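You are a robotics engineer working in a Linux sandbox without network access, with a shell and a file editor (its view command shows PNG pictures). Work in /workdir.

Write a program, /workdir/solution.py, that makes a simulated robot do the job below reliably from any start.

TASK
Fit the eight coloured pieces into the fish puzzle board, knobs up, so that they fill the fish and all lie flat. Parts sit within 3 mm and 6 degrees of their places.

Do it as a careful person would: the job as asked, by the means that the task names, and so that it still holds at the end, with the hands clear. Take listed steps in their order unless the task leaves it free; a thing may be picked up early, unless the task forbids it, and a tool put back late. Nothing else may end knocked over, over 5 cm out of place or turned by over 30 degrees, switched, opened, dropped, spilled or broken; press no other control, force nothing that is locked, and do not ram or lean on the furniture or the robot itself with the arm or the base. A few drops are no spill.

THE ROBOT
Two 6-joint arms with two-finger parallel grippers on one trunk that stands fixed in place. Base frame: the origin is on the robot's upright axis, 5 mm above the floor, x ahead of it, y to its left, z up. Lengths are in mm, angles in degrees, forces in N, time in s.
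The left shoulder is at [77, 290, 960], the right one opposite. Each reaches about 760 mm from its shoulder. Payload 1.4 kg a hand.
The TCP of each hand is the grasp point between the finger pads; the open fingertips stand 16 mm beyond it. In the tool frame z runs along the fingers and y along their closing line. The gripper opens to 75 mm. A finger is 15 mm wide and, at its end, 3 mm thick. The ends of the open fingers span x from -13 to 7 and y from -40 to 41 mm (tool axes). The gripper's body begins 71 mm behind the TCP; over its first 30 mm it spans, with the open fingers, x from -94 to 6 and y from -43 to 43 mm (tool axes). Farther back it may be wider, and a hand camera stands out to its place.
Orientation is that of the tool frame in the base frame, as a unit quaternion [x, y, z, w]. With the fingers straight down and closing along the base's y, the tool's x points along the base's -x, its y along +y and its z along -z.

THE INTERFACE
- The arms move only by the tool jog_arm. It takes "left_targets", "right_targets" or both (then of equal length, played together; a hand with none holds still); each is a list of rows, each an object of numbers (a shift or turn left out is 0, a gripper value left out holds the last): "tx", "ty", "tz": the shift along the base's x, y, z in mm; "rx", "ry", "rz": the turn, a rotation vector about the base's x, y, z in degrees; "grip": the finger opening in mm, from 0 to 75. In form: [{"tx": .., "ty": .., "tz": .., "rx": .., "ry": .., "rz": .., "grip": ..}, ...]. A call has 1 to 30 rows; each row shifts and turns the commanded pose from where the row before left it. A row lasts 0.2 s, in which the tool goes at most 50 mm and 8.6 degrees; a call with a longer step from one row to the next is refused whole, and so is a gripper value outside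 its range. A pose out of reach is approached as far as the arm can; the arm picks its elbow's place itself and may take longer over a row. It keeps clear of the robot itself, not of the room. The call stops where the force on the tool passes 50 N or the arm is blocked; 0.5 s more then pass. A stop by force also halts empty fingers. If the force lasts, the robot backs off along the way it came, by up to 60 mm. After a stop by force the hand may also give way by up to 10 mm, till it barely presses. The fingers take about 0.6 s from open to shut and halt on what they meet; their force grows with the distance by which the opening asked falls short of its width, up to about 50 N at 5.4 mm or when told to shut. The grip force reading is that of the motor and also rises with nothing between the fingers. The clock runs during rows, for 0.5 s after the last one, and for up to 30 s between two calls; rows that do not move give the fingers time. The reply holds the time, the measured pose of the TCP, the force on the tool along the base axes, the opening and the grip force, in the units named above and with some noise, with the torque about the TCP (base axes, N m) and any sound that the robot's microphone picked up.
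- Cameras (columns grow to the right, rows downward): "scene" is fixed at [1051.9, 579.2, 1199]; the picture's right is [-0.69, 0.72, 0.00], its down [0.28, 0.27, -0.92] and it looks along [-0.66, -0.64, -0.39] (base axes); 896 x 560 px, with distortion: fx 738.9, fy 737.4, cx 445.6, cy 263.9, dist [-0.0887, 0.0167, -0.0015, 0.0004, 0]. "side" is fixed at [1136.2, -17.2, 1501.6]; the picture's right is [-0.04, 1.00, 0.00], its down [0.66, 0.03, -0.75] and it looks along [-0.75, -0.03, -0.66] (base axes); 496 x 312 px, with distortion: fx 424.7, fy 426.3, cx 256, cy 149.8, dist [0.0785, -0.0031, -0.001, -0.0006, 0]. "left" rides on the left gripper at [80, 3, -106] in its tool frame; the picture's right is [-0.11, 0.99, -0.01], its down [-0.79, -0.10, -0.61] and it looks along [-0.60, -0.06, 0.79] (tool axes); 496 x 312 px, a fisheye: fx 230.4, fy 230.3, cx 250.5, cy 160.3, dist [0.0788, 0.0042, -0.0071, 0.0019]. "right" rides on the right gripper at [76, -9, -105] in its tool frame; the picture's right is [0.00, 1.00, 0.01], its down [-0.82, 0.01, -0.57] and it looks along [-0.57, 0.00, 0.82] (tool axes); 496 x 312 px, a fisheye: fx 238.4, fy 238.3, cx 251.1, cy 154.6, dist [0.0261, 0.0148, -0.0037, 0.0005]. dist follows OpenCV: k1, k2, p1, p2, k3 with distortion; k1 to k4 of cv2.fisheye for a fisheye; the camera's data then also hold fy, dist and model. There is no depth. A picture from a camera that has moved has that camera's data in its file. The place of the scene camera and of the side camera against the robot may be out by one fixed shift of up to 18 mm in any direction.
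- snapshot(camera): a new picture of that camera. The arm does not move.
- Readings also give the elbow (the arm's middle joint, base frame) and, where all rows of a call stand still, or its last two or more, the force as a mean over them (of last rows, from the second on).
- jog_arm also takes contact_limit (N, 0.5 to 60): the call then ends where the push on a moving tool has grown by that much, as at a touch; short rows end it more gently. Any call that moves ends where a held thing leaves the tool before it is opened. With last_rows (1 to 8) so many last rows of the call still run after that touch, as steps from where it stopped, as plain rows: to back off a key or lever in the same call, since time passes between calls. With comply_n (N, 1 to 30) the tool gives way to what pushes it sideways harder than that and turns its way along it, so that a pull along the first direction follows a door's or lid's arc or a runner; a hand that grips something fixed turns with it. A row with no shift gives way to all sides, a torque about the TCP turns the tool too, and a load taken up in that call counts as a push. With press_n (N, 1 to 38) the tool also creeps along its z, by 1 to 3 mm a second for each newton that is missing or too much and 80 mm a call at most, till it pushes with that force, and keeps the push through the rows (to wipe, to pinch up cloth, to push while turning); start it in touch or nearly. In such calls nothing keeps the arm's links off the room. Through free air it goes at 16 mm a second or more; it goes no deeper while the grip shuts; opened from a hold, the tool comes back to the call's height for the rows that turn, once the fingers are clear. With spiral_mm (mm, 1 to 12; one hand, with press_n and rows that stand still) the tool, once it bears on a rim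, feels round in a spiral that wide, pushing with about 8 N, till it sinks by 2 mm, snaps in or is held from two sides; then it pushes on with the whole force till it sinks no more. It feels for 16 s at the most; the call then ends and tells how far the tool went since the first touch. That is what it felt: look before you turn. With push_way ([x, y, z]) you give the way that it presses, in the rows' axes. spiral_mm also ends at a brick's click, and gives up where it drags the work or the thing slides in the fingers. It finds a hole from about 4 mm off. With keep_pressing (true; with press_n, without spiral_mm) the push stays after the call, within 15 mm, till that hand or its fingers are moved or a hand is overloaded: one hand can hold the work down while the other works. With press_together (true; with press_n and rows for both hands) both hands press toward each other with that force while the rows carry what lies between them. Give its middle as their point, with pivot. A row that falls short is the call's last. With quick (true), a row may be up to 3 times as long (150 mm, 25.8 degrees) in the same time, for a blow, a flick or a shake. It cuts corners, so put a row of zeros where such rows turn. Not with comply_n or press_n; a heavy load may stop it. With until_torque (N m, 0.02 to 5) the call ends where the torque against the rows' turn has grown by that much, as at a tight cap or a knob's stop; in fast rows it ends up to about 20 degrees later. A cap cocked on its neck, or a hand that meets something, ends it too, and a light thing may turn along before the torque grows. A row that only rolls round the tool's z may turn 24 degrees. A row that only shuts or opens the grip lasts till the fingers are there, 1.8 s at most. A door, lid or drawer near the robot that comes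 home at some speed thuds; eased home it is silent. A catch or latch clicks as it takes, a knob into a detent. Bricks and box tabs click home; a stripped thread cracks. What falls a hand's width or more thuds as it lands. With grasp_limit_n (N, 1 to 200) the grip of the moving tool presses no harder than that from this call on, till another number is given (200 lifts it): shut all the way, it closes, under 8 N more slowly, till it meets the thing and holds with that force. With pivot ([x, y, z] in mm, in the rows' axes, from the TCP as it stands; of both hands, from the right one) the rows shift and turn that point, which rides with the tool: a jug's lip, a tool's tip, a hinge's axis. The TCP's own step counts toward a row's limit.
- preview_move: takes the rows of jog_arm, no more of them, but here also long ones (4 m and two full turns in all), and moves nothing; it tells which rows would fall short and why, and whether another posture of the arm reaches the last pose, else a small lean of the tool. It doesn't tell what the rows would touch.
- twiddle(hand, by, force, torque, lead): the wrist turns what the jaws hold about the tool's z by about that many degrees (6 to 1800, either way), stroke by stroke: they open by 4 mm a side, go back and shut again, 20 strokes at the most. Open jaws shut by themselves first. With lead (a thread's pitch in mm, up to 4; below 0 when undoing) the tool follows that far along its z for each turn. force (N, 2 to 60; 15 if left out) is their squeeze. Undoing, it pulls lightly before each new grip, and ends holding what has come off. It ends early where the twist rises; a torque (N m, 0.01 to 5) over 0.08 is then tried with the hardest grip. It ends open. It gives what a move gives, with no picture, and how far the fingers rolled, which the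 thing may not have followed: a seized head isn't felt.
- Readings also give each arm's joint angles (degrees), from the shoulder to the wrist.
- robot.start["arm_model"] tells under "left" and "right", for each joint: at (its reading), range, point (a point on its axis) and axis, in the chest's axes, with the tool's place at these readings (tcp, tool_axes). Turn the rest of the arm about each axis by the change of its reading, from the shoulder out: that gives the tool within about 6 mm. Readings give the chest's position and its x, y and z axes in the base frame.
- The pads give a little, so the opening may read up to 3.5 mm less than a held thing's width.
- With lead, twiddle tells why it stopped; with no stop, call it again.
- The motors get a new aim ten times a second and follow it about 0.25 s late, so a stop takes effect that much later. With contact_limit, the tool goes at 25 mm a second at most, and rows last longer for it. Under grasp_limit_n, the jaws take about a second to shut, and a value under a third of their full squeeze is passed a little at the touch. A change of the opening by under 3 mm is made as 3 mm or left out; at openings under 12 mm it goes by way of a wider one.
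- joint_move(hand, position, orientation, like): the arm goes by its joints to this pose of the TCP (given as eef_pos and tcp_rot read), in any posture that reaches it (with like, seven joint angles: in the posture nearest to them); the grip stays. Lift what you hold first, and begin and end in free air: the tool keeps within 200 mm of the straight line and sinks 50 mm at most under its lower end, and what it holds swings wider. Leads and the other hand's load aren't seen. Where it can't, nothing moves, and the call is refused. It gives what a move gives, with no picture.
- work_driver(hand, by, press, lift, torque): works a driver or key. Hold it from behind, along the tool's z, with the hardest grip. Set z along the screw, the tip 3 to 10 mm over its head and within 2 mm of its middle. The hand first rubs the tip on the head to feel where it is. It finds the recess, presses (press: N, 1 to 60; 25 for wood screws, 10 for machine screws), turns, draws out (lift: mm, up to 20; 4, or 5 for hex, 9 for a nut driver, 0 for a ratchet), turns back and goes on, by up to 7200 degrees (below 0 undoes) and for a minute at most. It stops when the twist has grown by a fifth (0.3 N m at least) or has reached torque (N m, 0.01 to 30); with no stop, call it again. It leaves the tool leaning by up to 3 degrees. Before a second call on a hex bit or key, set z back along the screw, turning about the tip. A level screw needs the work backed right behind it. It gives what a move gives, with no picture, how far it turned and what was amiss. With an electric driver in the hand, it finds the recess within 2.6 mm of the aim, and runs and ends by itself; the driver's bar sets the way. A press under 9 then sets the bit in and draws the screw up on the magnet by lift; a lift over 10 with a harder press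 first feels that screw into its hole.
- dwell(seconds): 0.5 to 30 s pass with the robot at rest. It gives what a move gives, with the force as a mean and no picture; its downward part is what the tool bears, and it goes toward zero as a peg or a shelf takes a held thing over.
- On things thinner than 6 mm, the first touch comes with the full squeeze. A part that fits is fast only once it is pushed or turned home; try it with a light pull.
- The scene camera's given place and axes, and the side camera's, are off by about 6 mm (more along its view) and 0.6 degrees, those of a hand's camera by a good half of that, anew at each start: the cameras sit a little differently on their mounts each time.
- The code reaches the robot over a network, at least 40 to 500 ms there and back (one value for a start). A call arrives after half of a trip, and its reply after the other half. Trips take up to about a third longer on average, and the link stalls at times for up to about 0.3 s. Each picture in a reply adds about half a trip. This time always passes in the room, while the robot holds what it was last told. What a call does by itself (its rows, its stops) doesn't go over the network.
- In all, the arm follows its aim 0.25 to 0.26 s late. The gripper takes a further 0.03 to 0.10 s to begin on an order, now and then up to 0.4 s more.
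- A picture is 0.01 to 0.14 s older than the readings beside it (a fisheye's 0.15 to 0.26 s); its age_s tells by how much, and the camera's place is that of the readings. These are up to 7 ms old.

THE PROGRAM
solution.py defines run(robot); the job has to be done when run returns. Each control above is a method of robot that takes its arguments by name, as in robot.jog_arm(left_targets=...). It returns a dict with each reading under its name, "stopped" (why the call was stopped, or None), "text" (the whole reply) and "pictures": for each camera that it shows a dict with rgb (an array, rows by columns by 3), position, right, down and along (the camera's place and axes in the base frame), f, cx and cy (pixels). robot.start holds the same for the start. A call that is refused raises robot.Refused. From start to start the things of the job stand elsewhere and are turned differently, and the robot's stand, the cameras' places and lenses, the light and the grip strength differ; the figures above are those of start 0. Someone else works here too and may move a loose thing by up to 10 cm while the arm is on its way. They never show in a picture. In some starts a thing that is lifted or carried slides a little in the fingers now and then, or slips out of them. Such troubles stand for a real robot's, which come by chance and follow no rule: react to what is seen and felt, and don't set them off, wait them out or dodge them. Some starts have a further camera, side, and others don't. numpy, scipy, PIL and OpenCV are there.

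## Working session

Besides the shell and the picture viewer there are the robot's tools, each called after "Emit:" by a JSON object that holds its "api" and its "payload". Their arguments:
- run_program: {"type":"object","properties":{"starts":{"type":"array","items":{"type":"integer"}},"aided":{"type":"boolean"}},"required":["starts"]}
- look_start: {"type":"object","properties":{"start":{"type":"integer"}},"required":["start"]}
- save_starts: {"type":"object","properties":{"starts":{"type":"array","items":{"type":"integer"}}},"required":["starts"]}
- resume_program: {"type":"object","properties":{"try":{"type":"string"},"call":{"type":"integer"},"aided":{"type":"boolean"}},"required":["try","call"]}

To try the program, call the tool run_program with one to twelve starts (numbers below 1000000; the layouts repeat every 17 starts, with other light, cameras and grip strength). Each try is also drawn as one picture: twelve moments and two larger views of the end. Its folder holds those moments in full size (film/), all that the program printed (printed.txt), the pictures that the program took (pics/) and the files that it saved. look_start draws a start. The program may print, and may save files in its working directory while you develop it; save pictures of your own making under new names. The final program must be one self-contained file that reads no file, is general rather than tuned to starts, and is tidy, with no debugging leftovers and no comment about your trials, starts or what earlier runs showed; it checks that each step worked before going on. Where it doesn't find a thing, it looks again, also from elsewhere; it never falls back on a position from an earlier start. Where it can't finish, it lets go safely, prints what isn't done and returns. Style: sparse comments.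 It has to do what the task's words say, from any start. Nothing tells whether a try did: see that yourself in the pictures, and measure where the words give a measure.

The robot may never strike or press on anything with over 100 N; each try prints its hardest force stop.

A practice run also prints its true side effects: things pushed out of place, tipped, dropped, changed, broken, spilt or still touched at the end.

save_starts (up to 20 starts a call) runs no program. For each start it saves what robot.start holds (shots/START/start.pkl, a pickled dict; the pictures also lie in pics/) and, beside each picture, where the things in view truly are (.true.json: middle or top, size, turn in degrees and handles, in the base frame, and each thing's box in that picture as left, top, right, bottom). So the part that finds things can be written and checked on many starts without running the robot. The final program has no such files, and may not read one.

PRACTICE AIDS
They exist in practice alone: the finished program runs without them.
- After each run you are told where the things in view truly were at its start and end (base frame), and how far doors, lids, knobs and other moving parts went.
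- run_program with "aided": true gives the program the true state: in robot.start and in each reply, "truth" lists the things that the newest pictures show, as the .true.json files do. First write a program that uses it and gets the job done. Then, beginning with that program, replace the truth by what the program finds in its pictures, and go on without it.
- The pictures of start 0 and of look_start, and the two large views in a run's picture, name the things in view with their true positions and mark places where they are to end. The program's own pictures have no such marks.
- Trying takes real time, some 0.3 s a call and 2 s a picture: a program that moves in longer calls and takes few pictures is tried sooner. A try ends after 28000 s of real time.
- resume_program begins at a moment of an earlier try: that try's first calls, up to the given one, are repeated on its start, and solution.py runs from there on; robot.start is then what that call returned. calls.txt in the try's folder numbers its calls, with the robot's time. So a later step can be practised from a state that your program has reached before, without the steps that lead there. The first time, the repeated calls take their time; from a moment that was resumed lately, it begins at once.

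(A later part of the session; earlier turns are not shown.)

View /workdir/runs/013_start4/film.png

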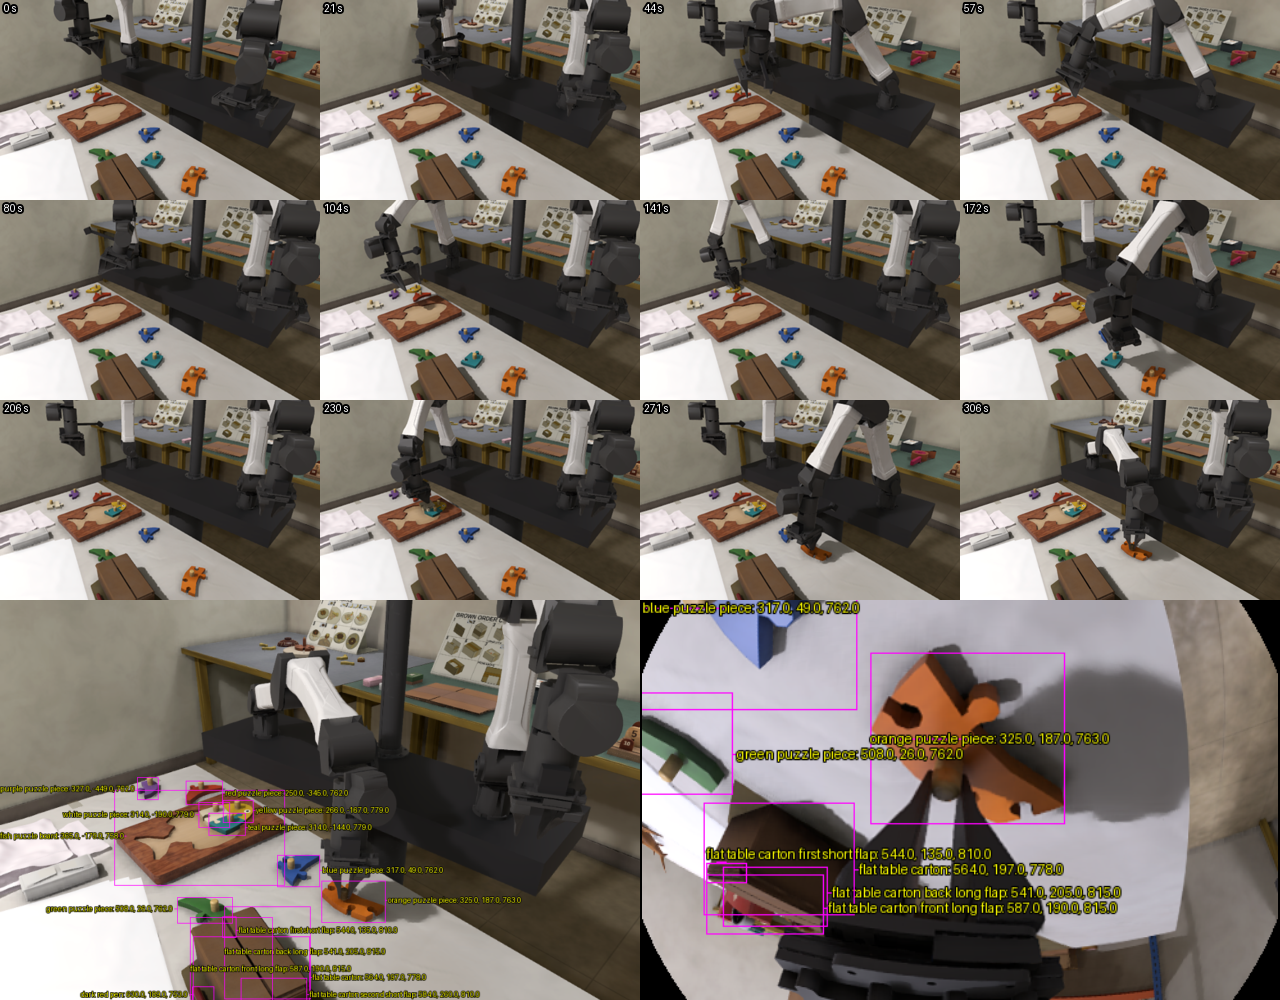

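```bash
cd /workdir && wc -l src/*.py && cat src/p1.py && head -c 1500 src/p0.py
```

```text
   55 src/p0.py
  333 src/p1.py
  189 src/p2.py
  182 src/p3.py
  308 src/p4.py
 1067 total
BOARD = "board"
BOARD_TOP, FLOOR, THICKNESS, KNOB_TOP, KNOB_RADIUS = 21.47, 16.0, 10.58, 29.0, 6.45

# Hue, its tolerance, and the least and greatest saturation of a piece's top.
COLOURS = {
    "yellow": (45, 24, 0.3, 1), "teal": (175, 50, 0.1, 1), "white": (40, 180, 0, 0.42),
    "orange": (18, 28, 0.25, 1), "blue": (220, 55, 0.08, 1), "red": (0, 32, 0.22, 1),
    "green": (108, 50, 0.08, 1), "purple": (285, 60, 0.06, 1),
}

JOINTS = [0, 1, 3, 4, 5, 6]
FINGERTIP = np.array([6.3, 1.3, 15.2])
TABLE_GUESS = 750.0


class Trouble(Exception):
    """A step did not work out."""


def pose(turn=(0, 0, 0), at=(0, 0, 0)):
    """A rigid transform from a rotation vector and a shift."""
    T = np.eye(4)
    T[:3, :3] = cv2.Rodrigues(np.array(turn, float))[0]
    T[:3, 3] = at
    return T


def shift(x=0.0, y=0.0, z=0.0):
    return pose(at=(x, y, z))


def flat(x, y, z, yaw):
    return pose((0, 0, yaw), (x, y, z))


def tool_pose(at, yaw, lean):
    """Fingers down, leaning away from the hand's camera by lean; angles in degrees."""
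    return flat(*at, np.radians(yaw)) @ pose((0, np.radians(180 - lean), 0))


def twist(d):
    return pose(d[3:], d[:3])


def untwist(T):
    return np.r_[T[:3, 3], Rotation.from_matrix(T[:3, :3]).as_rotvec()]


def difference(A, B):
    """The shift and the turn, in the base's axes, that lead from pose B to pose A."""
    return np.r_[A[:3, 3] - B[:3, 3], Rotation.from_matrix(A[:3, :3] @ B[:3, :3].T).as_rotvec()]


def apply(T, points):
    return points @ np.swapaxes(T[..., :3, :3], -1, -2) + T[..., None, :3, 3]


def yaw_of(T):
    return np.arctan2(T[1, 0], T[0, 0])


def tilt_of(T):
    return np.degrees(np.arccos(np.clip(T[2, 2], -1, 1)))


def length(v):
    return np.linalg.norm(v, axis=-1)


def lookup(grid, at):
    """The nearest cell of a picture or map; at is (column, row)."""
    cell = np.clip(np.rint(at).astype(int), 0, np.array(grid.shape[1::-1]) - 1)
    return grid[cell[..., 1], cell[..., 0]]


def disc(radius):
    return cv2.getStructuringElement(cv2.MORPH_ELLIPSE, (2 * radius + 1, 2 * radius + 1))


inv = np.linalg.inv


class Shape:
    """A part as a prism: samples of its upper and lower edges, and the distance from its outline.

    A piece's frame lies in its underside below the knob, the board's in the middle of its underside.
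    """

    CELL = 0.2

    def __init__(self, name, scale):
        def parse(text):
            return np.array([p.split(",") for p in text.split()], float) * scale / 10

        if name == BOARD:
            self.top, self.knob_top = BOARD_TOP * scale, None
            loops = [(parse(RIM), 0.0, 3.0), (parse(RECESS), FLOOR * scale, 1.5)]
        else:
            corners = parse(PIECES[name])
            self.top, self.knob_top = THICKNESS * scale, KNOB_TOP * scale
            self.home = shift(*corners[0], FLOOR * scale)
            loops = [(corners[1:] - corners[0], 0.0, 1.3)]
        self.knob_radius = KNOB_RADIUS * scale
        self.corners = loops[0][0]
        self.radius = length(self.corners).max()

        lower, along = [], []
        for corners, z, step in loops:
            for a, b in zip(corners, np.roll(corners, -1, 0)):
                count = max(1, int((length(b - a) - 1.6) / step) + 1)
                way = (b - a) / length(b - a)
                lower += [(*((a + b) / 2 + way * step * (i - (count - 1) / 2)), z) for i in range(count)]
                along += [(*way, 0.0)] * count
        self.lower = np.array(lower)
        self.upper = self.lower * [1, 1, 0] + [0, 0, self.top]
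        self.along = np.array(along)

        self.origin = self.corners.min(0) - 10
        solid = np.zeros(((self.corners.max(0) + 10 - self.origin) / self.CELL).astype(int)[::-1], np.uint8)
        cv2.fillPoly(solid, [np.rint((c - self.origin) / self.CELL).astype(np.int32) for c, _, _ in loops], 1)
        outside, inside = (cv2.distanceTransform(m, cv2.DIST_L2, 5) for m in (1 - solid, solid))
        self.field = (outside - inside + solid) * self.CELL
        grid = np.mgrid[-40:41:3, -40:41:3].reshape(2, -1).T
        grid = grid[(self.distance(grid) < -3) & (length(grid) > self.knob_radius + 3)]
        self.face = np.c_[grid, np.full(len(grid), self.top)]

    def distance(self, xy):
        return lookup(self.field, (xy - self.origin) / self.CELL)

    def smooth_distance(self, xy):
        return map_coordinates(self.field, ((xy - self.origin) / self.CELL).T[::-1], float, 1, "nearest")

    def hides(self, points, eye, margin):
        """Which points the part hides from the eye; all in its own frame."""
        slope = (eye - points)[:, :2] / np.maximum((eye - points)[:, 2:], 1)
        xy, z = points[:, :2], points[:, 2]
        rise = np.linspace(np.maximum(-z, 0), self.top - z, 6)[..., None]
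        hidden = (z < self.top - 0.7) & (self.distance(xy + slope * rise).min(0) < margin)
        if self.knob_top:
            nearest = -(xy * slope).sum(1) / ((slope**2).sum(1) + 1e-9)
            rise = np.clip(nearest, np.maximum(self.top - z, 0), self.knob_top - z)
            hidden |= (z < self.knob_top) & (length(xy + slope * rise[:, None]) < self.knob_radius + 2.5)
        return hidden


def edge_directions(image, noise):
    """Edges as vectors of their doubled direction, of length 1 where they stand out from the noise."""
    gx, gy = (cv2.Sobel(image, cv2.CV_32F, *d) / 8 for d in ((1, 0), (0, 1)))
    field = np.dstack([(gy * gy - gx * gx).sum(2), -2 * (gx * gy).sum(2)])
    return (field / (length(field)[..., None] + noise**2)).astype(np.float32)


def doubled(v):
    return np.c_[v[:, 0] ** 2 - v[:, 1] ** 2, 2 * v[:, 0] * v[:, 1]]


def camera_pose(picture):
    axes = np.array([picture[k] for k in ("right", "down", "along")]).T
    return pose(Rotation.from_matrix(axes).as_rotvec(), picture["position"])


class View:
    """A picture with its camera."""

    def __init__(self, picture):
        self.rgb = np.asarray(picture["rgb"], np.uint8)
        self.image = cv2.GaussianBlur(self.rgb.astype(np.float32), (0, 0), 0.55)
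        self.focal = np.array([picture["f"], picture.get("fy", picture["f"])])
        self.centre = np.array([picture["cx"], picture["cy"]])
        self.dist = np.array(picture.get("dist", np.zeros(5)), float)
        self.fisheye = picture.get("model") == "fisheye"
        self.pose = camera_pose(picture)
        self.blind = cv2.dilate(cv2.erode((self.image.max(2) < 10).astype(np.uint8), disc(5)), disc(9))
        cv2.rectangle(self.blind, (0, 0), (self.blind.shape[1] - 1, self.blind.shape[0] - 1), 1, 6)
        self.noise = 1.0 + 1.2 * np.median(length(np.diff(self.image, axis=0))[self.blind[1:] == 0])

    def project(self, points):
        """Pixels of points in the camera's frame."""
        x, y, z = np.moveaxis(points, -1, 0)
        k = self.dist
        if self.fisheye:
            r = np.hypot(x, y) + 1e-9
            angle = np.arctan2(r, z)
            gain = angle * np.polyval([*k[3::-1], 1], np.minimum(angle**2, 2)) / r
            u, v = x * gain, y * gain
        else:
            x, y = x / np.maximum(z, 1), y / np.maximum(z, 1)
            r2 = np.minimum(x * x + y * y, 1)
            gain = 1 + r2 * (k[0] + r2 * (k[1] + r2 * k[4]))
            u = x * gain + 2 * k[2] * x * y + k[3] * (r2 + 2 * x * x)
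            v = y * gain + 2 * k[3] * x * y + k[2] * (r2 + 2 * y * y)
        return np.stack([u, v], -1) * self.focal + self.centre

    def pixels(self, points):
        return self.project(apply(inv(self.pose), points))

    def sample(self, uv, method=cv2.INTER_LINEAR):
        return cv2.remap(self.image, uv.astype(np.float32), None, method, borderMode=cv2.BORDER_REPLICATE)

    def cover_gripper(self, mount, opening):
        tip = [(7, 0, 16), (7, 3, 16), (0, 0, 16), (0, 3, 16)]
        root = [(4, 0, -70), (-12, 32, -55), (-10, 32, -72), (-80, 0, -65), (-80, 32, -65)]
        finger = np.array(tip + root) + [0, opening / 2, 0]
        body = np.array([(x, y, z) for x in (-94, 6) for y in (-50, 50) for z in (-71, -140)])
        cover = np.zeros_like(self.blind)
        for corners in finger, finger * [1, -1, 1], body:
            filled = np.linspace(corners[:, None], corners[None], 5).reshape(-1, 3)
            uv = np.rint(self.project(apply(inv(mount), filled))).astype(np.int32)
            cv2.fillConvexPoly(cover, cv2.convexHull(uv), 1)
        self.blind |= cv2.dilate(cover, disc(5))

    def has_colour(self, name, shape, place):
        uv = self.pixels(apply(place, shape.face))
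        uv = uv[lookup(self.blind, uv) == 0]
        if len(uv) < 10:
            return False
        colour = np.median(lookup(self.image, uv), 0)
        hue, saturation, _ = cv2.cvtColor(colour[None, None] / 255, cv2.COLOR_RGB2HSV)[0, 0]
        usual, tolerance, low, high = COLOURS[name]
        return abs((hue - usual + 180) % 360 - 180) <= tolerance and low <= saturation <= high

    def search(self, shape, guess, reach, turn, cell, count):
        """Likely poses of a part within reach (mm) and turn (degrees) of a guess, with their ratings."""
        half, span = int(shape.radius / cell) + 2, int(reach / cell) + 1
        steps = np.arange(-half - span, half + span + 1) * cell
        plane = np.dstack([*np.meshgrid(steps, steps), np.full((len(steps),) * 2, shape.top)])
        uv = self.pixels(apply(guess, plane))
        edges = edge_directions(cv2.GaussianBlur(self.sample(uv), (0, 0), 0.6), self.noise)
        edges = cv2.GaussianBlur(edges * (lookup(self.blind, uv) == 0)[..., None], (0, 0), 0.8)
        found = []
        for yaw in np.radians(np.linspace(-turn, turn, 2 * int(np.radians(turn) * half / 2.5) + 3)):
            spin = flat(0, 0, 0, yaw)
            column, row = np.rint(apply(spin, shape.upper)[:, :2] / cell + half).astype(int).T
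            template = np.zeros((2 * half + 1, 2 * half + 1, 2), np.float32)
            np.add.at(template, (row, column), doubled(apply(spin, shape.along)) / len(row))
            _, rating, _, at = cv2.minMaxLoc(cv2.matchTemplate(edges, template, cv2.TM_CCORR))
            found.append((rating, guess @ flat(*(np.array(at) - span) * cell, 0, yaw)))
        best = []
        for rating, place in sorted(found, key=lambda f: -f[0]):
            apart = all(length(apply(place - other, shape.upper)).max() > 4 * cell for _, other in best)
            if apart and len(best) < count:
                best.append((rating, place))
        return best

    def visible_edges(self, shapes, places, name):
        """The edge samples of a part that show clearly, with their directions; places are in the camera's frame."""
        shape, n = shapes[name], len(shapes[name].upper)
        own, along = np.r_[shape.upper, shape.lower], np.r_[shape.along, shape.along]
        points = apply(places[name], own)
        uv = self.project(points)
        way = self.project(apply(places[name], shape.upper + 0.1 * shape.along)) - uv[:n]
        side = ((uv[n:] - uv[:n]) * way[:, ::-1] * [-1, 1]).sum(1) / (length(way) + 1e-9)
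        keep = np.r_[(side < 0.2) | (side > 3.2), side > 3.2] & (lookup(self.blind, uv) == 0)
        keep = np.flatnonzero(keep & (points[:, 2] > 0.45 * length(points)))
        for other, place in places.items():
            back = inv(place)
            keep = keep[~shapes[other].hides(apply(back, points[keep]), back[:3, 3], -0.7 if other == name else 2)]
        return own[keep], along[keep]

    def nearest_edges(self, uv, way, reach):
        """How far the picture's edges lie beside the expected ones, in pixels, and how clear they are."""
        normal = way[:, ::-1] * [-1, 1]
        steps = np.arange(-reach - 2, reach + 2.1, 0.5)
        across = uv[:, None] + normal[:, None] * steps[:, None]
        lines = [self.sample(across + i * way[:, None], cv2.INTER_CUBIC) for i in (-1, 0, 1)]
        profile = sum(lines) / 3
        slope = 2 * length(np.gradient(profile, axis=1))
        peak = (slope >= np.roll(slope, 1, 1)) & (slope > np.roll(slope, -1, 1)) & (np.abs(steps) <= reach)
        peak &= slope > length(lines[2] - lines[0])
        merit = peak * np.sqrt(slope) * np.exp(-0.8 * (steps / reach) ** 2)
        i, k = np.arange(len(uv)), np.clip(merit.argmax(1), 4, len(steps) - 5)
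        before, at, after = slope[i, k - 1], slope[i, k], slope[i, k + 1]
        offset = steps[k] + np.clip(0.25 * (before - after) / np.minimum(before - 2 * at + after, -1e-6), -1, 1)
        # Blur moves an edge towards its darker side.
        a, b = profile[i, k - 4], profile[i, k + 4]
        contrast = ((a - b) ** 3 / (a + b + 20)).sum(1) / (((a - b) ** 2).sum(1) + 1)
        return offset - 0.2 * contrast, peak[i, k] * at / self.noise

    def fit(self, shapes, places, doubts, camera_doubt, reaches, held=None):
        """Fits the camera's pose and the parts' places to the picture's edges.

        Doubts are standard deviations of twists, each in its own frame. A held part rides with the camera.
        Returns the camera's pose, the places, and the share of each part's expected edges that was found.
        """
        names = list(places)
        start = {name: inv(self.pose) @ places[name] for name in names}
        prior = 1 / np.concatenate([camera_doubt] + [doubts[name] for name in names]) ** 2
        state = np.zeros((len(names) + 1, 6))
        now, shares = dict(start), dict.fromkeys(names, 0.0)
        for number, reach in enumerate(reaches):
            if number % 2 == 0:
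                edges = {name: self.visible_edges(shapes, now, name) for name in names}
            terms = []
            for slot, name in enumerate(names, 1):
                own, along = edges[name]
                if len(own) < 30:
                    shares[name] = 0.0
                    continue
                points = apply(now[name], own)
                uv = self.project(points)
                flow = (self.project(points[:, None] + 0.01 * np.eye(3)) - uv[:, None]) * 100
                way = np.einsum("nij,ni->nj", flow, along @ now[name][:3, :3].T)
                density = np.minimum(length(way), 1.5) / 1.5
                way /= length(way)[:, None]
                offset, clarity = self.nearest_edges(uv, way, reach)
                pull = np.einsum("nij,nj->ni", flow, way[:, ::-1] * [-1, 1])
                own_pull = pull @ now[name][:3, :3]
                rows = np.c_[np.c_[pull, np.cross(points, pull)] * (name != held), own_pull, np.cross(own, own_pull)]
                terms.append((name, np.r_[0:6, 6 * slot : 6 * slot + 6], rows, offset, clarity, density))
            step = np.zeros(state.size)
            for spread in np.array([0.8, 0.5, 0.3, 0.2, 0.2]) * reach:
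                normal, pulls = np.diag(prior), -prior * state.ravel()
                for name, columns, rows, offset, clarity, density in terms:
                    miss = offset - rows @ step[columns]
                    weighted = rows.T * 4 * density * np.minimum(clarity / 2, 1) ** 2 / (1 + (miss / spread) ** 2)
                    normal[np.ix_(columns, columns)] += weighted @ rows
                    pulls[columns] += weighted @ offset
                    shares[name] = np.average((np.abs(miss) < 0.8) & (clarity > 1), weights=density)
                step = np.linalg.solve(normal, pulls)
            state += step.reshape(-1, 6)
            for name, own_twist in zip(names, state[1:]):
                now[name] = twist(state[0] * (name != held)) @ start[name] @ twist(own_twist)
        camera = self.pose @ inv(twist(state[0]))
        return camera, {name: camera @ now[name] for name in names}, shares


def doubt(across, up, tilt, turn):
    return np.array([across, across, up, *np.radians([tilt, tilt, turn])])


FIXED = doubt(0.001, 0.001, 0.001, 0.001)
LYING = doubt(5, 0.02, 0.02, 10)
FREE = doubt(20, 20, 10, 20)
"""Fits the eight knobbed pieces into the fish puzzle board.

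The board and the pieces are found by fitting their outlines to the hand cameras' pictures. Views of the
board calibrate the arms. Each piece is taken by its knob, put down on the way if one grasp cannot bring
it home, and steered into its place by sight.
"""
import cv2
import numpy as np
from scipy.ndimage import map_coordinates
from scipy.optimize import least_squares, minimize
from scipy.spatial.transform import Rotation

# The assembled puzzle at nominal size, in tenths of a mm. A piece's first point is its knob.
PIECES = {
    "yellow": """
        -927,-83 -1019,296 -1090,227 -1105,209 -1154,131 -1181,45 -1181,-43 -1154,-131 -1105,-208 -1093,-222
        -1021,-293 -916,-364 -777,-431 -704,-122 -704,126 -742,128 -803,102 -850,122 -864,152 -870,174
        -850,219 -803,238 -722,206 -773,432 -915,365""",
    "teal": """
        -523,284 -714,204 -748,205 -804,230 -846,212 -863,171 -846,130 -819,117 -800,112 -745,136 -694,136
        -693,25 -351,25 -352,54 -376,114 -357,162 -318,180 -297,179 -260,162 -241,115 -265,58 -266,25
        -165,25 -163,116 -254,514 -350,515 -505,499 -660,467 -765,432""",
    "white": """
        -533,-290 -697,-120 -769,-431 -673,-463 -511,-498 -350,-515 -255,-514 -193,-254 -242,-282 -274,-296
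        -321,-277 -341,-230 -329,-196 -319,-180 -275,-161 -221,-183 -176,-179 -162,-119 -162,16 -274,17
        -273,57 -247,112 -263,152 -272,161 -308,175 -351,159 -371,114 -345,58 -344,17 -69
```

```bash
cd /workdir && cat src/p2.py src/p3.py
```

```text
class Arm:
    """One arm: its kinematics, its calibration and its moves. Poses are true ones, joint angles as read."""

    # Friction: how far a moving joint trails its aim, and the least one-row pulse that shifts a resting one.
    LAG = np.radians([0.3, 1.1, 0.7, 0.7, 0.6, 0.6])
    BREAKAWAY = np.radians([0.65, 2.1, 1.2, 0.85, 0.9, 1.0])
    PULSE_GAIN = np.array([1.3, 0.9, 1.2, 1.6, 1.7, 1.4])

    def __init__(self, robot, hand):
        self.robot, self.hand = robot, hand
        self.side = 1 if hand == "left" else -1
        start = robot.start
        model, chest, axes = start["arm_model"][hand], start["chest position"], np.array(start["chest axes"])
        self.rest = np.radians(model["at"])[JOINTS]
        self.limits = np.radians(model["range"])[JOINTS]
        self.pivots = (np.array(model["point"]) @ axes + chest)[JOINTS]
        self.axes = (np.array(model["axis"]) @ axes)[JOINTS]
        self.axes /= length(self.axes)[:, None]
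        turn = Rotation.from_matrix((np.array(model["tool_axes"]) @ axes).T).as_rotvec()
        self.rest_tool = pose(turn, np.array(model["tcp"]) @ axes + chest)
        self.read(start)
        self.aim = self.q
        self.given_mount = inv(self.forward(self.q)) @ camera_pose(start["pictures"][hand])
        self.set_errors(np.zeros(14))
        self.breakaway = np.array([self.BREAKAWAY] * 2)
        self.held = self.in_hand = None

    def set_errors(self, errors):
        """Joint offsets, the twist of the camera on its bracket, and the sag of shoulder and wrist."""
        self.errors = errors
        self.mount = self.given_mount @ twist(errors[6:12])
        self.drift = np.eye(4)

    def offsets(self, q):
        loads = np.sin(np.stack([q[..., 1], q[..., 1:4].sum(-1)], -1))
        return self.errors[:6] + (loads * self.errors[12:]) @ np.eye(6)[[1, 3]]

    def chain(self, q):
        T, pivots, axes = np.eye(4), [], []
        for pivot, axis, angle in zip(self.pivots, self.axes, q - self.rest):
            pivots.append(T[:3, :3] @ pivot + T[:3, 3])
            axes.append(T[:3, :3] @ axis)
            T = T @ pose(axis * angle)
            T[:3, 3] = pivots[-1] - T[:3, :3] @ pivot
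        return T @ self.rest_tool, np.array(pivots), np.array(axes)

    def forward(self, q):
        return self.chain(q)[0]

    def jacobian(self, q):
        T, pivots, axes = self.chain(q)
        return np.r_[np.cross(axes, T[:3, 3] - pivots).T, axes.T]

    def inverse(self, T):
        """Joint angles for one pose or an array of them, and the degrees left to the nearest limit."""
        tool, pivots, _ = self.chain(np.zeros(6))
        base, wrist = pivots[0], np.array([pivots[5, 0], pivots[0, 1], pivots[5, 2]])
        upper, fore, link = ((b - a) @ [1j, 0, 1] for a, b in zip(pivots[1:4], [*pivots[2:4], wrist]))
        x, y, z = np.moveaxis(apply(T @ inv(tool), wrist[None])[..., 0, :] - base, -1, 0)
        swing = np.arctan2(y, x)
        c, s = np.cos(swing)[..., None], np.sin(swing)[..., None]
        ahead, across = c * T[..., 0, :3] + s * T[..., 1, :3], c * T[..., 1, :3] - s * T[..., 0, :3]
        pitch = np.arctan2(ahead[..., 2], T[..., 2, 2]) % (2 * np.pi)
        # In the arm's plane a point is a complex number: up + 1j * ahead.
        span = z + 1j * np.hypot(x, y) - (pivots[1] - base) @ [1j, 0, 1] - link * np.exp(1j * pitch)
        cosine = (abs(span) ** 2 - abs(upper) ** 2 - abs(fore) ** 2) / (2 * abs(upper * fore))
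        elbow = np.arccos(np.clip(cosine, -1, 1)) - np.angle(fore / upper)
        shoulder = np.angle(span / (upper + fore * np.exp(1j * elbow)))
        tip = np.pi / 2 + self.side * np.arcsin(np.clip(across[..., 2], -1, 1))
        roll = -self.side * np.arctan2(across[..., 0], across[..., 1])
        q = np.stack([-self.side * swing, shoulder, elbow, pitch - shoulder - elbow, tip, roll], -1)
        q = q - self.offsets(q)
        slack = np.minimum(q - self.limits[:, 0], self.limits[:, 1] - q).min(-1)
        return q, np.degrees(np.minimum(slack, q[..., 2] + np.angle(fore / upper) - np.radians(10)))

    def tool(self, q=None):
        q = self.q if q is None else q
        return self.drift @ self.forward(q + self.offsets(q))

    def read(self, reply):
        q = np.radians(reply[self.hand + "_joint angles"])[JOINTS]
        J = self.jacobian(q)[:3]
        miss = np.array(reply[self.hand + "_eef_pos"]) - self.forward(q)[:3, 3]
        self.q = q + J.T @ np.linalg.solve(J @ J.T + 2e4 * np.eye(3), miss)
        self.opening = reply[self.hand + "_grip_width"]

    def settle_aim(self, q):
        """Gives the arm an aim that is known, which it isn't at the start and after a stop."""
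        T = self.forward(q)
        self.read(self.robot.joint_move(
            hand=self.hand, position=T[:3, 3].tolist(), orientation=Rotation.from_matrix(T[:3, :3]).as_quat().tolist(),
            like=np.insert(np.degrees(q), 2, 0).tolist()))
        self.aim = q

    def row(self, before, after):
        return difference(self.forward(after), self.forward(before)) * np.repeat([1, 180 / np.pi], 3)

    def play(self, path, grip=None):
        """Runs through joint angles, one row each unless that is too long a step."""
        aims = [self.aim]
        for q in np.clip(path, *(self.limits + np.radians([3.2, -3.2])).T):
            step = self.row(aims[-1], q)
            aims += list(np.linspace(aims[-1], q, int(max(length(step[:3]) / 46, length(step[3:]) / 8.2)) + 2)[1:])
        keys = "tx", "ty", "tz", "rx", "ry", "rz"
        rows = [dict(zip(keys, self.row(a, b).tolist())) for a, b in zip(aims, aims[1:])]
        if grip is not None:
            rows[0]["grip"] = float(grip)
        for first in range(0, len(rows), 30):
            reply = self.robot.jog_arm(**{self.hand + "_targets": rows[first : first + 30]})
            self.read(reply)
            if reply["stopped"] or "out of reach" in reply["text"]:
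                trace('STOP', reply['text'][-400:]) #DEV
                self.settle_aim(self.q)
                raise Trouble(f"the {self.hand} arm stopped: {reply['stopped'] or 'out of reach'}")
        self.aim = aims[-1]

    def joints_for(self, T):
        q, slack = self.inverse(inv(self.drift) @ T)
        if slack < 3.2:
            raise Trouble(f"out of the {self.hand} arm's reach")
        return q

    def paced(self, points, stride):
        """Rows along a polyline of joint angles, eased at both ends; stride is the longest row in mm."""
        points = np.array([self.q, *points])
        steps = [self.jacobian((a + b) / 2) @ (b - a) for a, b in zip(points, points[1:])]
        effort = np.cumsum([0] + [max(length(s[:3]) / stride, length(s[3:]) / np.radians(6.5), 1e-6) for s in steps])
        eased = effort[-1] * (1 - np.cos(np.linspace(0, np.pi, int(1.6 * effort[-1]) + 3)[1:])) / 2
        return np.array([np.interp(eased, effort, joint) for joint in points.T]).T

    def route(self, target, height):
        """Poses that rise to a height, swing round the shoulder and come down on the target."""
        ends = []
        for T in self.tool(), target:
            x, y, z = T[:3, 3] - self.pivots[0] * [1, 1, 0]
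            angles = Rotation.from_matrix((flat(0, 0, 0, -np.arctan2(y, x)) @ T @ pose((0, np.pi, 0)))[:3, :3])
            ends.append(np.array([np.arctan2(y, x), np.hypot(x, y), z, *angles.as_euler("ZYX")]))
        raised = [np.r_[end[:2], max(end[2], height), end[3:]] for end in ends]
        legs = np.linspace(ends[0], raised[0], 5), np.linspace(*raised, 16), np.linspace(raised[1], ends[1], 5)
        poses = []
        for swing, out, z, *angles in np.concatenate([leg[1:] for leg in legs])[:-1]:
            radial = flat(*self.pivots[0, :2], 0, swing)
            T = radial @ pose(Rotation.from_euler("ZYX", angles).as_rotvec(), (out, 0, z)) @ pose((0, np.pi, 0))
            poses.append(T - np.arange(0, 200, 3)[:, None, None] * np.outer(radial[:, 0], np.eye(4)[3]))
        poses = np.array(poses)
        drawn_in = (self.inverse(inv(self.drift) @ poses)[1] > 4).argmax(1)
        return np.array([*poses[np.arange(len(poses)), drawn_in], target])

    def follow(self, poses, stride=40, grip=None):
        """Moves through poses, aiming ahead by what friction holds back."""
        path = self.paced([self.joints_for(T) for T in poses], stride)
        lead, rows = np.zeros(6), []
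        for before, q in zip([self.q, *path], path):
            lead = np.clip(lead + 4 * (q - before), -self.LAG, self.LAG)
            rows.append(q + lead)
        self.play(rows, grip)

    def straight(self, target, stride=10):
        here = self.tool()
        self.follow([here @ twist(step) for step in np.linspace(0, untwist(inv(here) @ target), 5)[1:]], stride)

    def nudge(self, error, point, joints, learn=True):
        """Reduces a pose error at a point by a short pulse on some joints; friction keeps the others still."""
        J = self.jacobian(self.q)
        J[:3] += np.cross(J[3:].T, point - self.tool()[:3, 3]).T
        weight = np.array([1, 1, 1 in joints, 20 * (0 in joints), 20 * (0 in joints), 50])
        wanted = np.zeros(6)
        wanted[joints] = np.linalg.lstsq(J[:, joints] * weight[:, None], error * weight, rcond=None)[0]
        wanted *= min(1, np.radians(1.5) / (np.abs(wanted).max() + 1e-9))
        wanted *= np.abs(wanted) * length(J.T * weight) > 0.12
        way, before = np.sign(wanted), self.q
        which = (way > 0).astype(int), np.arange(6)
        self.play([before, before + way * self.breakaway[which] + wanted * self.PULSE_GAIN, before + wanted])
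        if learn:
            short = np.clip(way * (before + wanted - self.q), -0.007, 0.007)
            self.breakaway[which] += 0.45 * short * self.PULSE_GAIN
            self.breakaway = np.clip(self.breakaway, 0.5 * self.BREAKAWAY, 1.7 * self.BREAKAWAY)
        keep(kind='nudge', hand=self.hand, q=before, wanted=wanted, got=self.q - before, A=self.breakaway[which], learn=learn) #DEV

    def grip(self, opening):
        self.play([self.aim], opening)

    def look(self):
        view = View(self.robot.snapshot(camera=self.hand)["pictures"][self.hand])
        view.arm, view.q, view.pose = self, self.q, self.tool() @ self.mount
        view.cover_gripper(self.mount, self.opening)
        return view


def fingertips(opening):
    return (FINGERTIP + [0, opening / 2, 0]) * [[1, -1, 1], [1, 1, 1]]


def find_fingertips(views):
    """The pixels of both fingertips: the fingers stay dark while the background changes. None if unclear."""
    arm, zoom = views[0].arm, 4
    light = np.max([view.image.mean(2) for view in views], 0)
    light = cv2.resize(light, None, fx=zoom, fy=zoom, interpolation=cv2.INTER_CUBIC)
    found = []
    for tip in fingertips(arm.opening):
        inner = tip + [-8, 6 * np.sign(tip[1]), -45]
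        expected, inner = (views[0].project(apply(inv(arm.mount), np.array([tip, inner]))) + 0.5) * zoom - 0.5
        near = cv2.circle(np.zeros(light.shape, np.uint8), np.rint(expected).astype(int), 30 * zoom, 1, -1) > 0
        dark, bright = np.percentile(light[near], [2, 50])
        _, blobs, stats, _ = cv2.connectedComponentsWithStats((near & (light < (dark + bright) / 2)).astype(np.uint8))
        if len(stats) < 2 or bright < dark + 30:
            return None
        finger = np.argwhere(blobs == 1 + stats[1:, cv2.CC_STAT_AREA].argmax())[:, ::-1]
        out = finger @ (expected - inner) / length(expected - inner)
        found.append((finger[out > out.max() - 1.5 * zoom].mean(0) + 0.5) / zoom - 0.5)
    return np.array(found)


class Table:
    """What is known of the work: the parts' size and places, and the room around them."""

    CELL = 8
    CORNER = np.array([120, -760])
    CELLS = np.dstack(np.meshgrid(np.arange(95), np.arange(190))) * CELL + CORNER

    def __init__(self):
        self.z = TABLE_GUESS
        self.places = {}
        self.seated = []
        self.work_area = np.zeros(self.CELLS.shape[:2], np.uint8)
        self.heights = np.full(self.work_area.shape, 170.0)
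        self.set_scale(1.0)

    def set_scale(self, scale):
        self.scale = scale
        self.shapes = {name: Shape(name, scale) for name in (BOARD, *PIECES)}

    def home(self, name):
        return self.places[BOARD] @ self.shapes[name].home

    def sight_board(self, view):
        """The board's pose as one picture shows it, wherever it lies; None if it doesn't show."""
        shape, tries = self.shapes[BOARD], [(shift(450, 0, self.z), 420, 180, 5)]
        if BOARD in self.places:
            tries.insert(0, (self.places[BOARD], 70, 12, 3))
        for guess, reach, turn, cell in tries:
            for _, place in view.search(shape, guess, reach, turn, cell, 3):
                for reaches in (12, 10, 8, 6, 4), (6, 4, 3, 2, 2):
                    _, places, shares = view.fit(self.shapes, {BOARD: place}, {BOARD: FREE}, FIXED, reaches)
                    place = places[BOARD]
                if shares[BOARD] > 0.8:
                    return place
        return None

    def calibrate(self, arms, sightings, tips):
        """Solves for the arms' errors, the table's height and the parts' size. Returns each sighting's misfit."""
        board = self.places[BOARD]
        first = np.r_[board[:2, 3], TABLE_GUESS, yaw_of(board), 1.0, np.radians(([0] * 12 + [0.4, 0.8]) * 2)]
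        arm_spread = np.r_[np.radians([1.5, 1, 1.5, 2.5, 2.5, 3]), doubt(3, 3, 0.4, 0.4), np.radians([0.3, 0.8])]
        spread = np.r_[100, 100, 20, 1, 0.05, arm_spread, arm_spread]
        whitening = []
        for view, seen in sightings:
            J = view.arm.jacobian(view.q)
            J[:3] += np.cross(J[3:].T, board[:3, 3] - view.arm.tool(view.q)[:3, 3]).T
            blur = doubt(0.4, 0.4, 0.15, 0.1) * max(1, length(seen[:3, 3]) / 280) ** 2
            whitening.append(inv(np.linalg.cholesky(J @ J.T * np.radians(0.15) ** 2 + np.diag(blur**2))))

        def misfits(x):
            x = first + x * spread
            for arm, errors in zip(arms, x[5:].reshape(2, -1)):
                arm.set_errors(errors)
            grow = np.diag([x[4]] * 3 + [1])
            return np.array([
                white @ difference(view.arm.tool(view.q) @ view.arm.mount @ grow @ seen @ inv(grow), flat(*x[:4]))
                for white, (view, seen) in zip(whitening, sightings)])

        def residuals(x):
            parts = [x, misfits(x).ravel()]
            for view, uv in tips:
                expected = view.project(apply(inv(view.arm.mount), fingertips(view.arm.opening)))
                parts.append((expected - uv).ravel() / 0.5)
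            return np.concatenate(parts)

        x = least_squares(residuals, np.zeros(len(first)), loss="soft_l1", f_scale=2, max_nfev=25, ftol=1e-4).x
        solved = first + x * spread
        self.places[BOARD], self.z = flat(*solved[:4]), solved[2]
        self.set_scale(solved[4])
        return length(misfits(x))

    def find_piece(self, name, views, around=None, reach=220, levels=(0.0,)):
        """The best match for a piece in some pictures, as (share of its edges, place)."""
        shape, best = self.shapes[name], (0.0, None)
        for view in views:
            below = view.pose[:2, 3] + view.pose[:2, 2] * (view.pose[2, 3] - self.z) * 0.8
            for level in levels:
                guess = shift(*(below if around is None else around), self.z + level)
                for rating, place in view.search(shape, guess, reach, 180, 2, 6):
                    if rating < 0.25 or not view.has_colour(name, shape, place):
                        continue
                    _, places, shares = view.fit(self.shapes, {name: place}, {name: doubt(5, 3, 0.7, 10)}, FIXED,
                                                 (4, 3, 2, 2))
                    if shares[name] > best[0]:
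                        best = shares[name], flat(*place[:3, 3], yaw_of(places[name]))
            if best[0] > 0.85:
                break
        return best

    def footprint(self, name):
        outline = (apply(self.places[name], self.shapes[name].corners @ np.eye(2, 3))[:, :2] - self.CORNER) / self.CELL
        return cv2.fillPoly(np.zeros(self.work_area.shape, np.uint8), [np.rint(outline).astype(np.int32)], 1)

    def map_room(self, views):
        """Bounds the height of everything else: the air is free wherever the pale table shows through it."""
        levels = np.arange(0, 171, 10)
        free = np.zeros((len(levels), *self.work_area.shape), bool)
        for view in views:
            lit = view.image[(view.blind == 0) & (view.image.min(2) >= np.percentile(view.image.min(2), 80))]
            balanced = view.image / np.median(lit, 0)
            pale = ((balanced.min(2) > 0.76 * balanced.max(2)) & (balanced.min(2) > 0.33)).astype(np.uint8)
            for name, place in self.places.items():
                shape = self.shapes[name]
                uv = view.pixels(apply(place, np.r_[shape.upper, shape.lower, [[0, 0, shape.knob_top or 0]]]))
                hull = cv2.convexHull(np.rint(uv).astype(np.int32))
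                cv2.polylines(cv2.fillConvexPoly(pale, hull, 1), [hull], True, 1, 7)
            pale = cv2.morphologyEx(pale, cv2.MORPH_OPEN, disc(1))
            pale = cv2.morphologyEx(pale, cv2.MORPH_CLOSE, disc(4)) > view.blind
            for layer, level in zip(free, levels):
                layer |= lookup(pale, view.pixels(self.CELLS @ np.eye(2, 3) + [0, 0, self.z + level]))
        free[-1] = True
        heights = cv2.morphologyEx(levels[free.argmax(0)].astype(np.uint8), cv2.MORPH_OPEN, disc(2))
        covered = np.argwhere(sum(map(self.footprint, self.places)))[:, ::-1].astype(np.int32)
        heights[:, : covered[:, 0].min()] = 0
        cv2.fillConvexPoly(self.work_area, cv2.convexHull(covered), 1)
        self.heights = cv2.GaussianBlur(cv2.dilate(heights, disc(1)).astype(float), (0, 0), 0.8)

    def overlap(self, points, skip):
        """How deep the deepest of some points may lie in anything but the part to skip."""
        heights = self.heights.copy()
        for name, place in self.places.items():
            shape, level = self.shapes[name], place[2, 3] - self.z
            if name != skip:
                heights = np.maximum(heights, self.footprint(name) * (level + shape.top))
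                if shape.knob_top:
                    heights = np.maximum(heights, (length(self.CELLS - place[:2, 3]) < 12) * (level + shape.knob_top))
        below = lookup(heights, (points[..., :2] - self.CORNER) / self.CELL)
        return np.maximum(below + self.z - points[..., 2], 0).max(-1)

    def free_spots(self, name):
        """Places on the table where a piece can lie at any turn."""
        taken = (self.heights > 5) | (cv2.dilate(self.work_area, disc(5)) == 0)
        for other in self.places.keys() - {name}:
            taken |= self.footprint(other) > 0
        room = cv2.distanceTransform((~taken).astype(np.uint8), cv2.DIST_L2, 5) * self.CELL
        return self.CELLS[::3, ::3][room[::3, ::3] > self.shapes[name].radius + 14]

    def gaps(self, name, place, others):
        """The distances, seen from above, between the outline of a piece and other parts."""
        shape, gaps = self.shapes[name], []
        for other in others:
            relative = inv(self.places[other]) @ place
            relative = flat(*relative[:3, 3], yaw_of(relative))
            gaps.append(self.shapes[other].smooth_distance(apply(relative, shape.lower)[:, :2]))
        return np.min(gaps, 0)

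    def roomiest(self, name, others):
        """The pose near a piece's home that keeps it farthest from other parts."""
        home = self.home(name)

        def tightness(x):
            gaps = self.gaps(name, home @ flat(x[0], x[1], 0, x[2] / 40), others)
            return 0.15 * np.log(np.exp(-gaps / 0.15).sum()) + 0.1 * x @ x

        x = minimize(tightness, np.zeros(3), method="L-BFGS-B", options={"eps": 0.01, "maxiter": 12}).x
        return home @ flat(x[0], x[1], 0, x[2] / 40)
```

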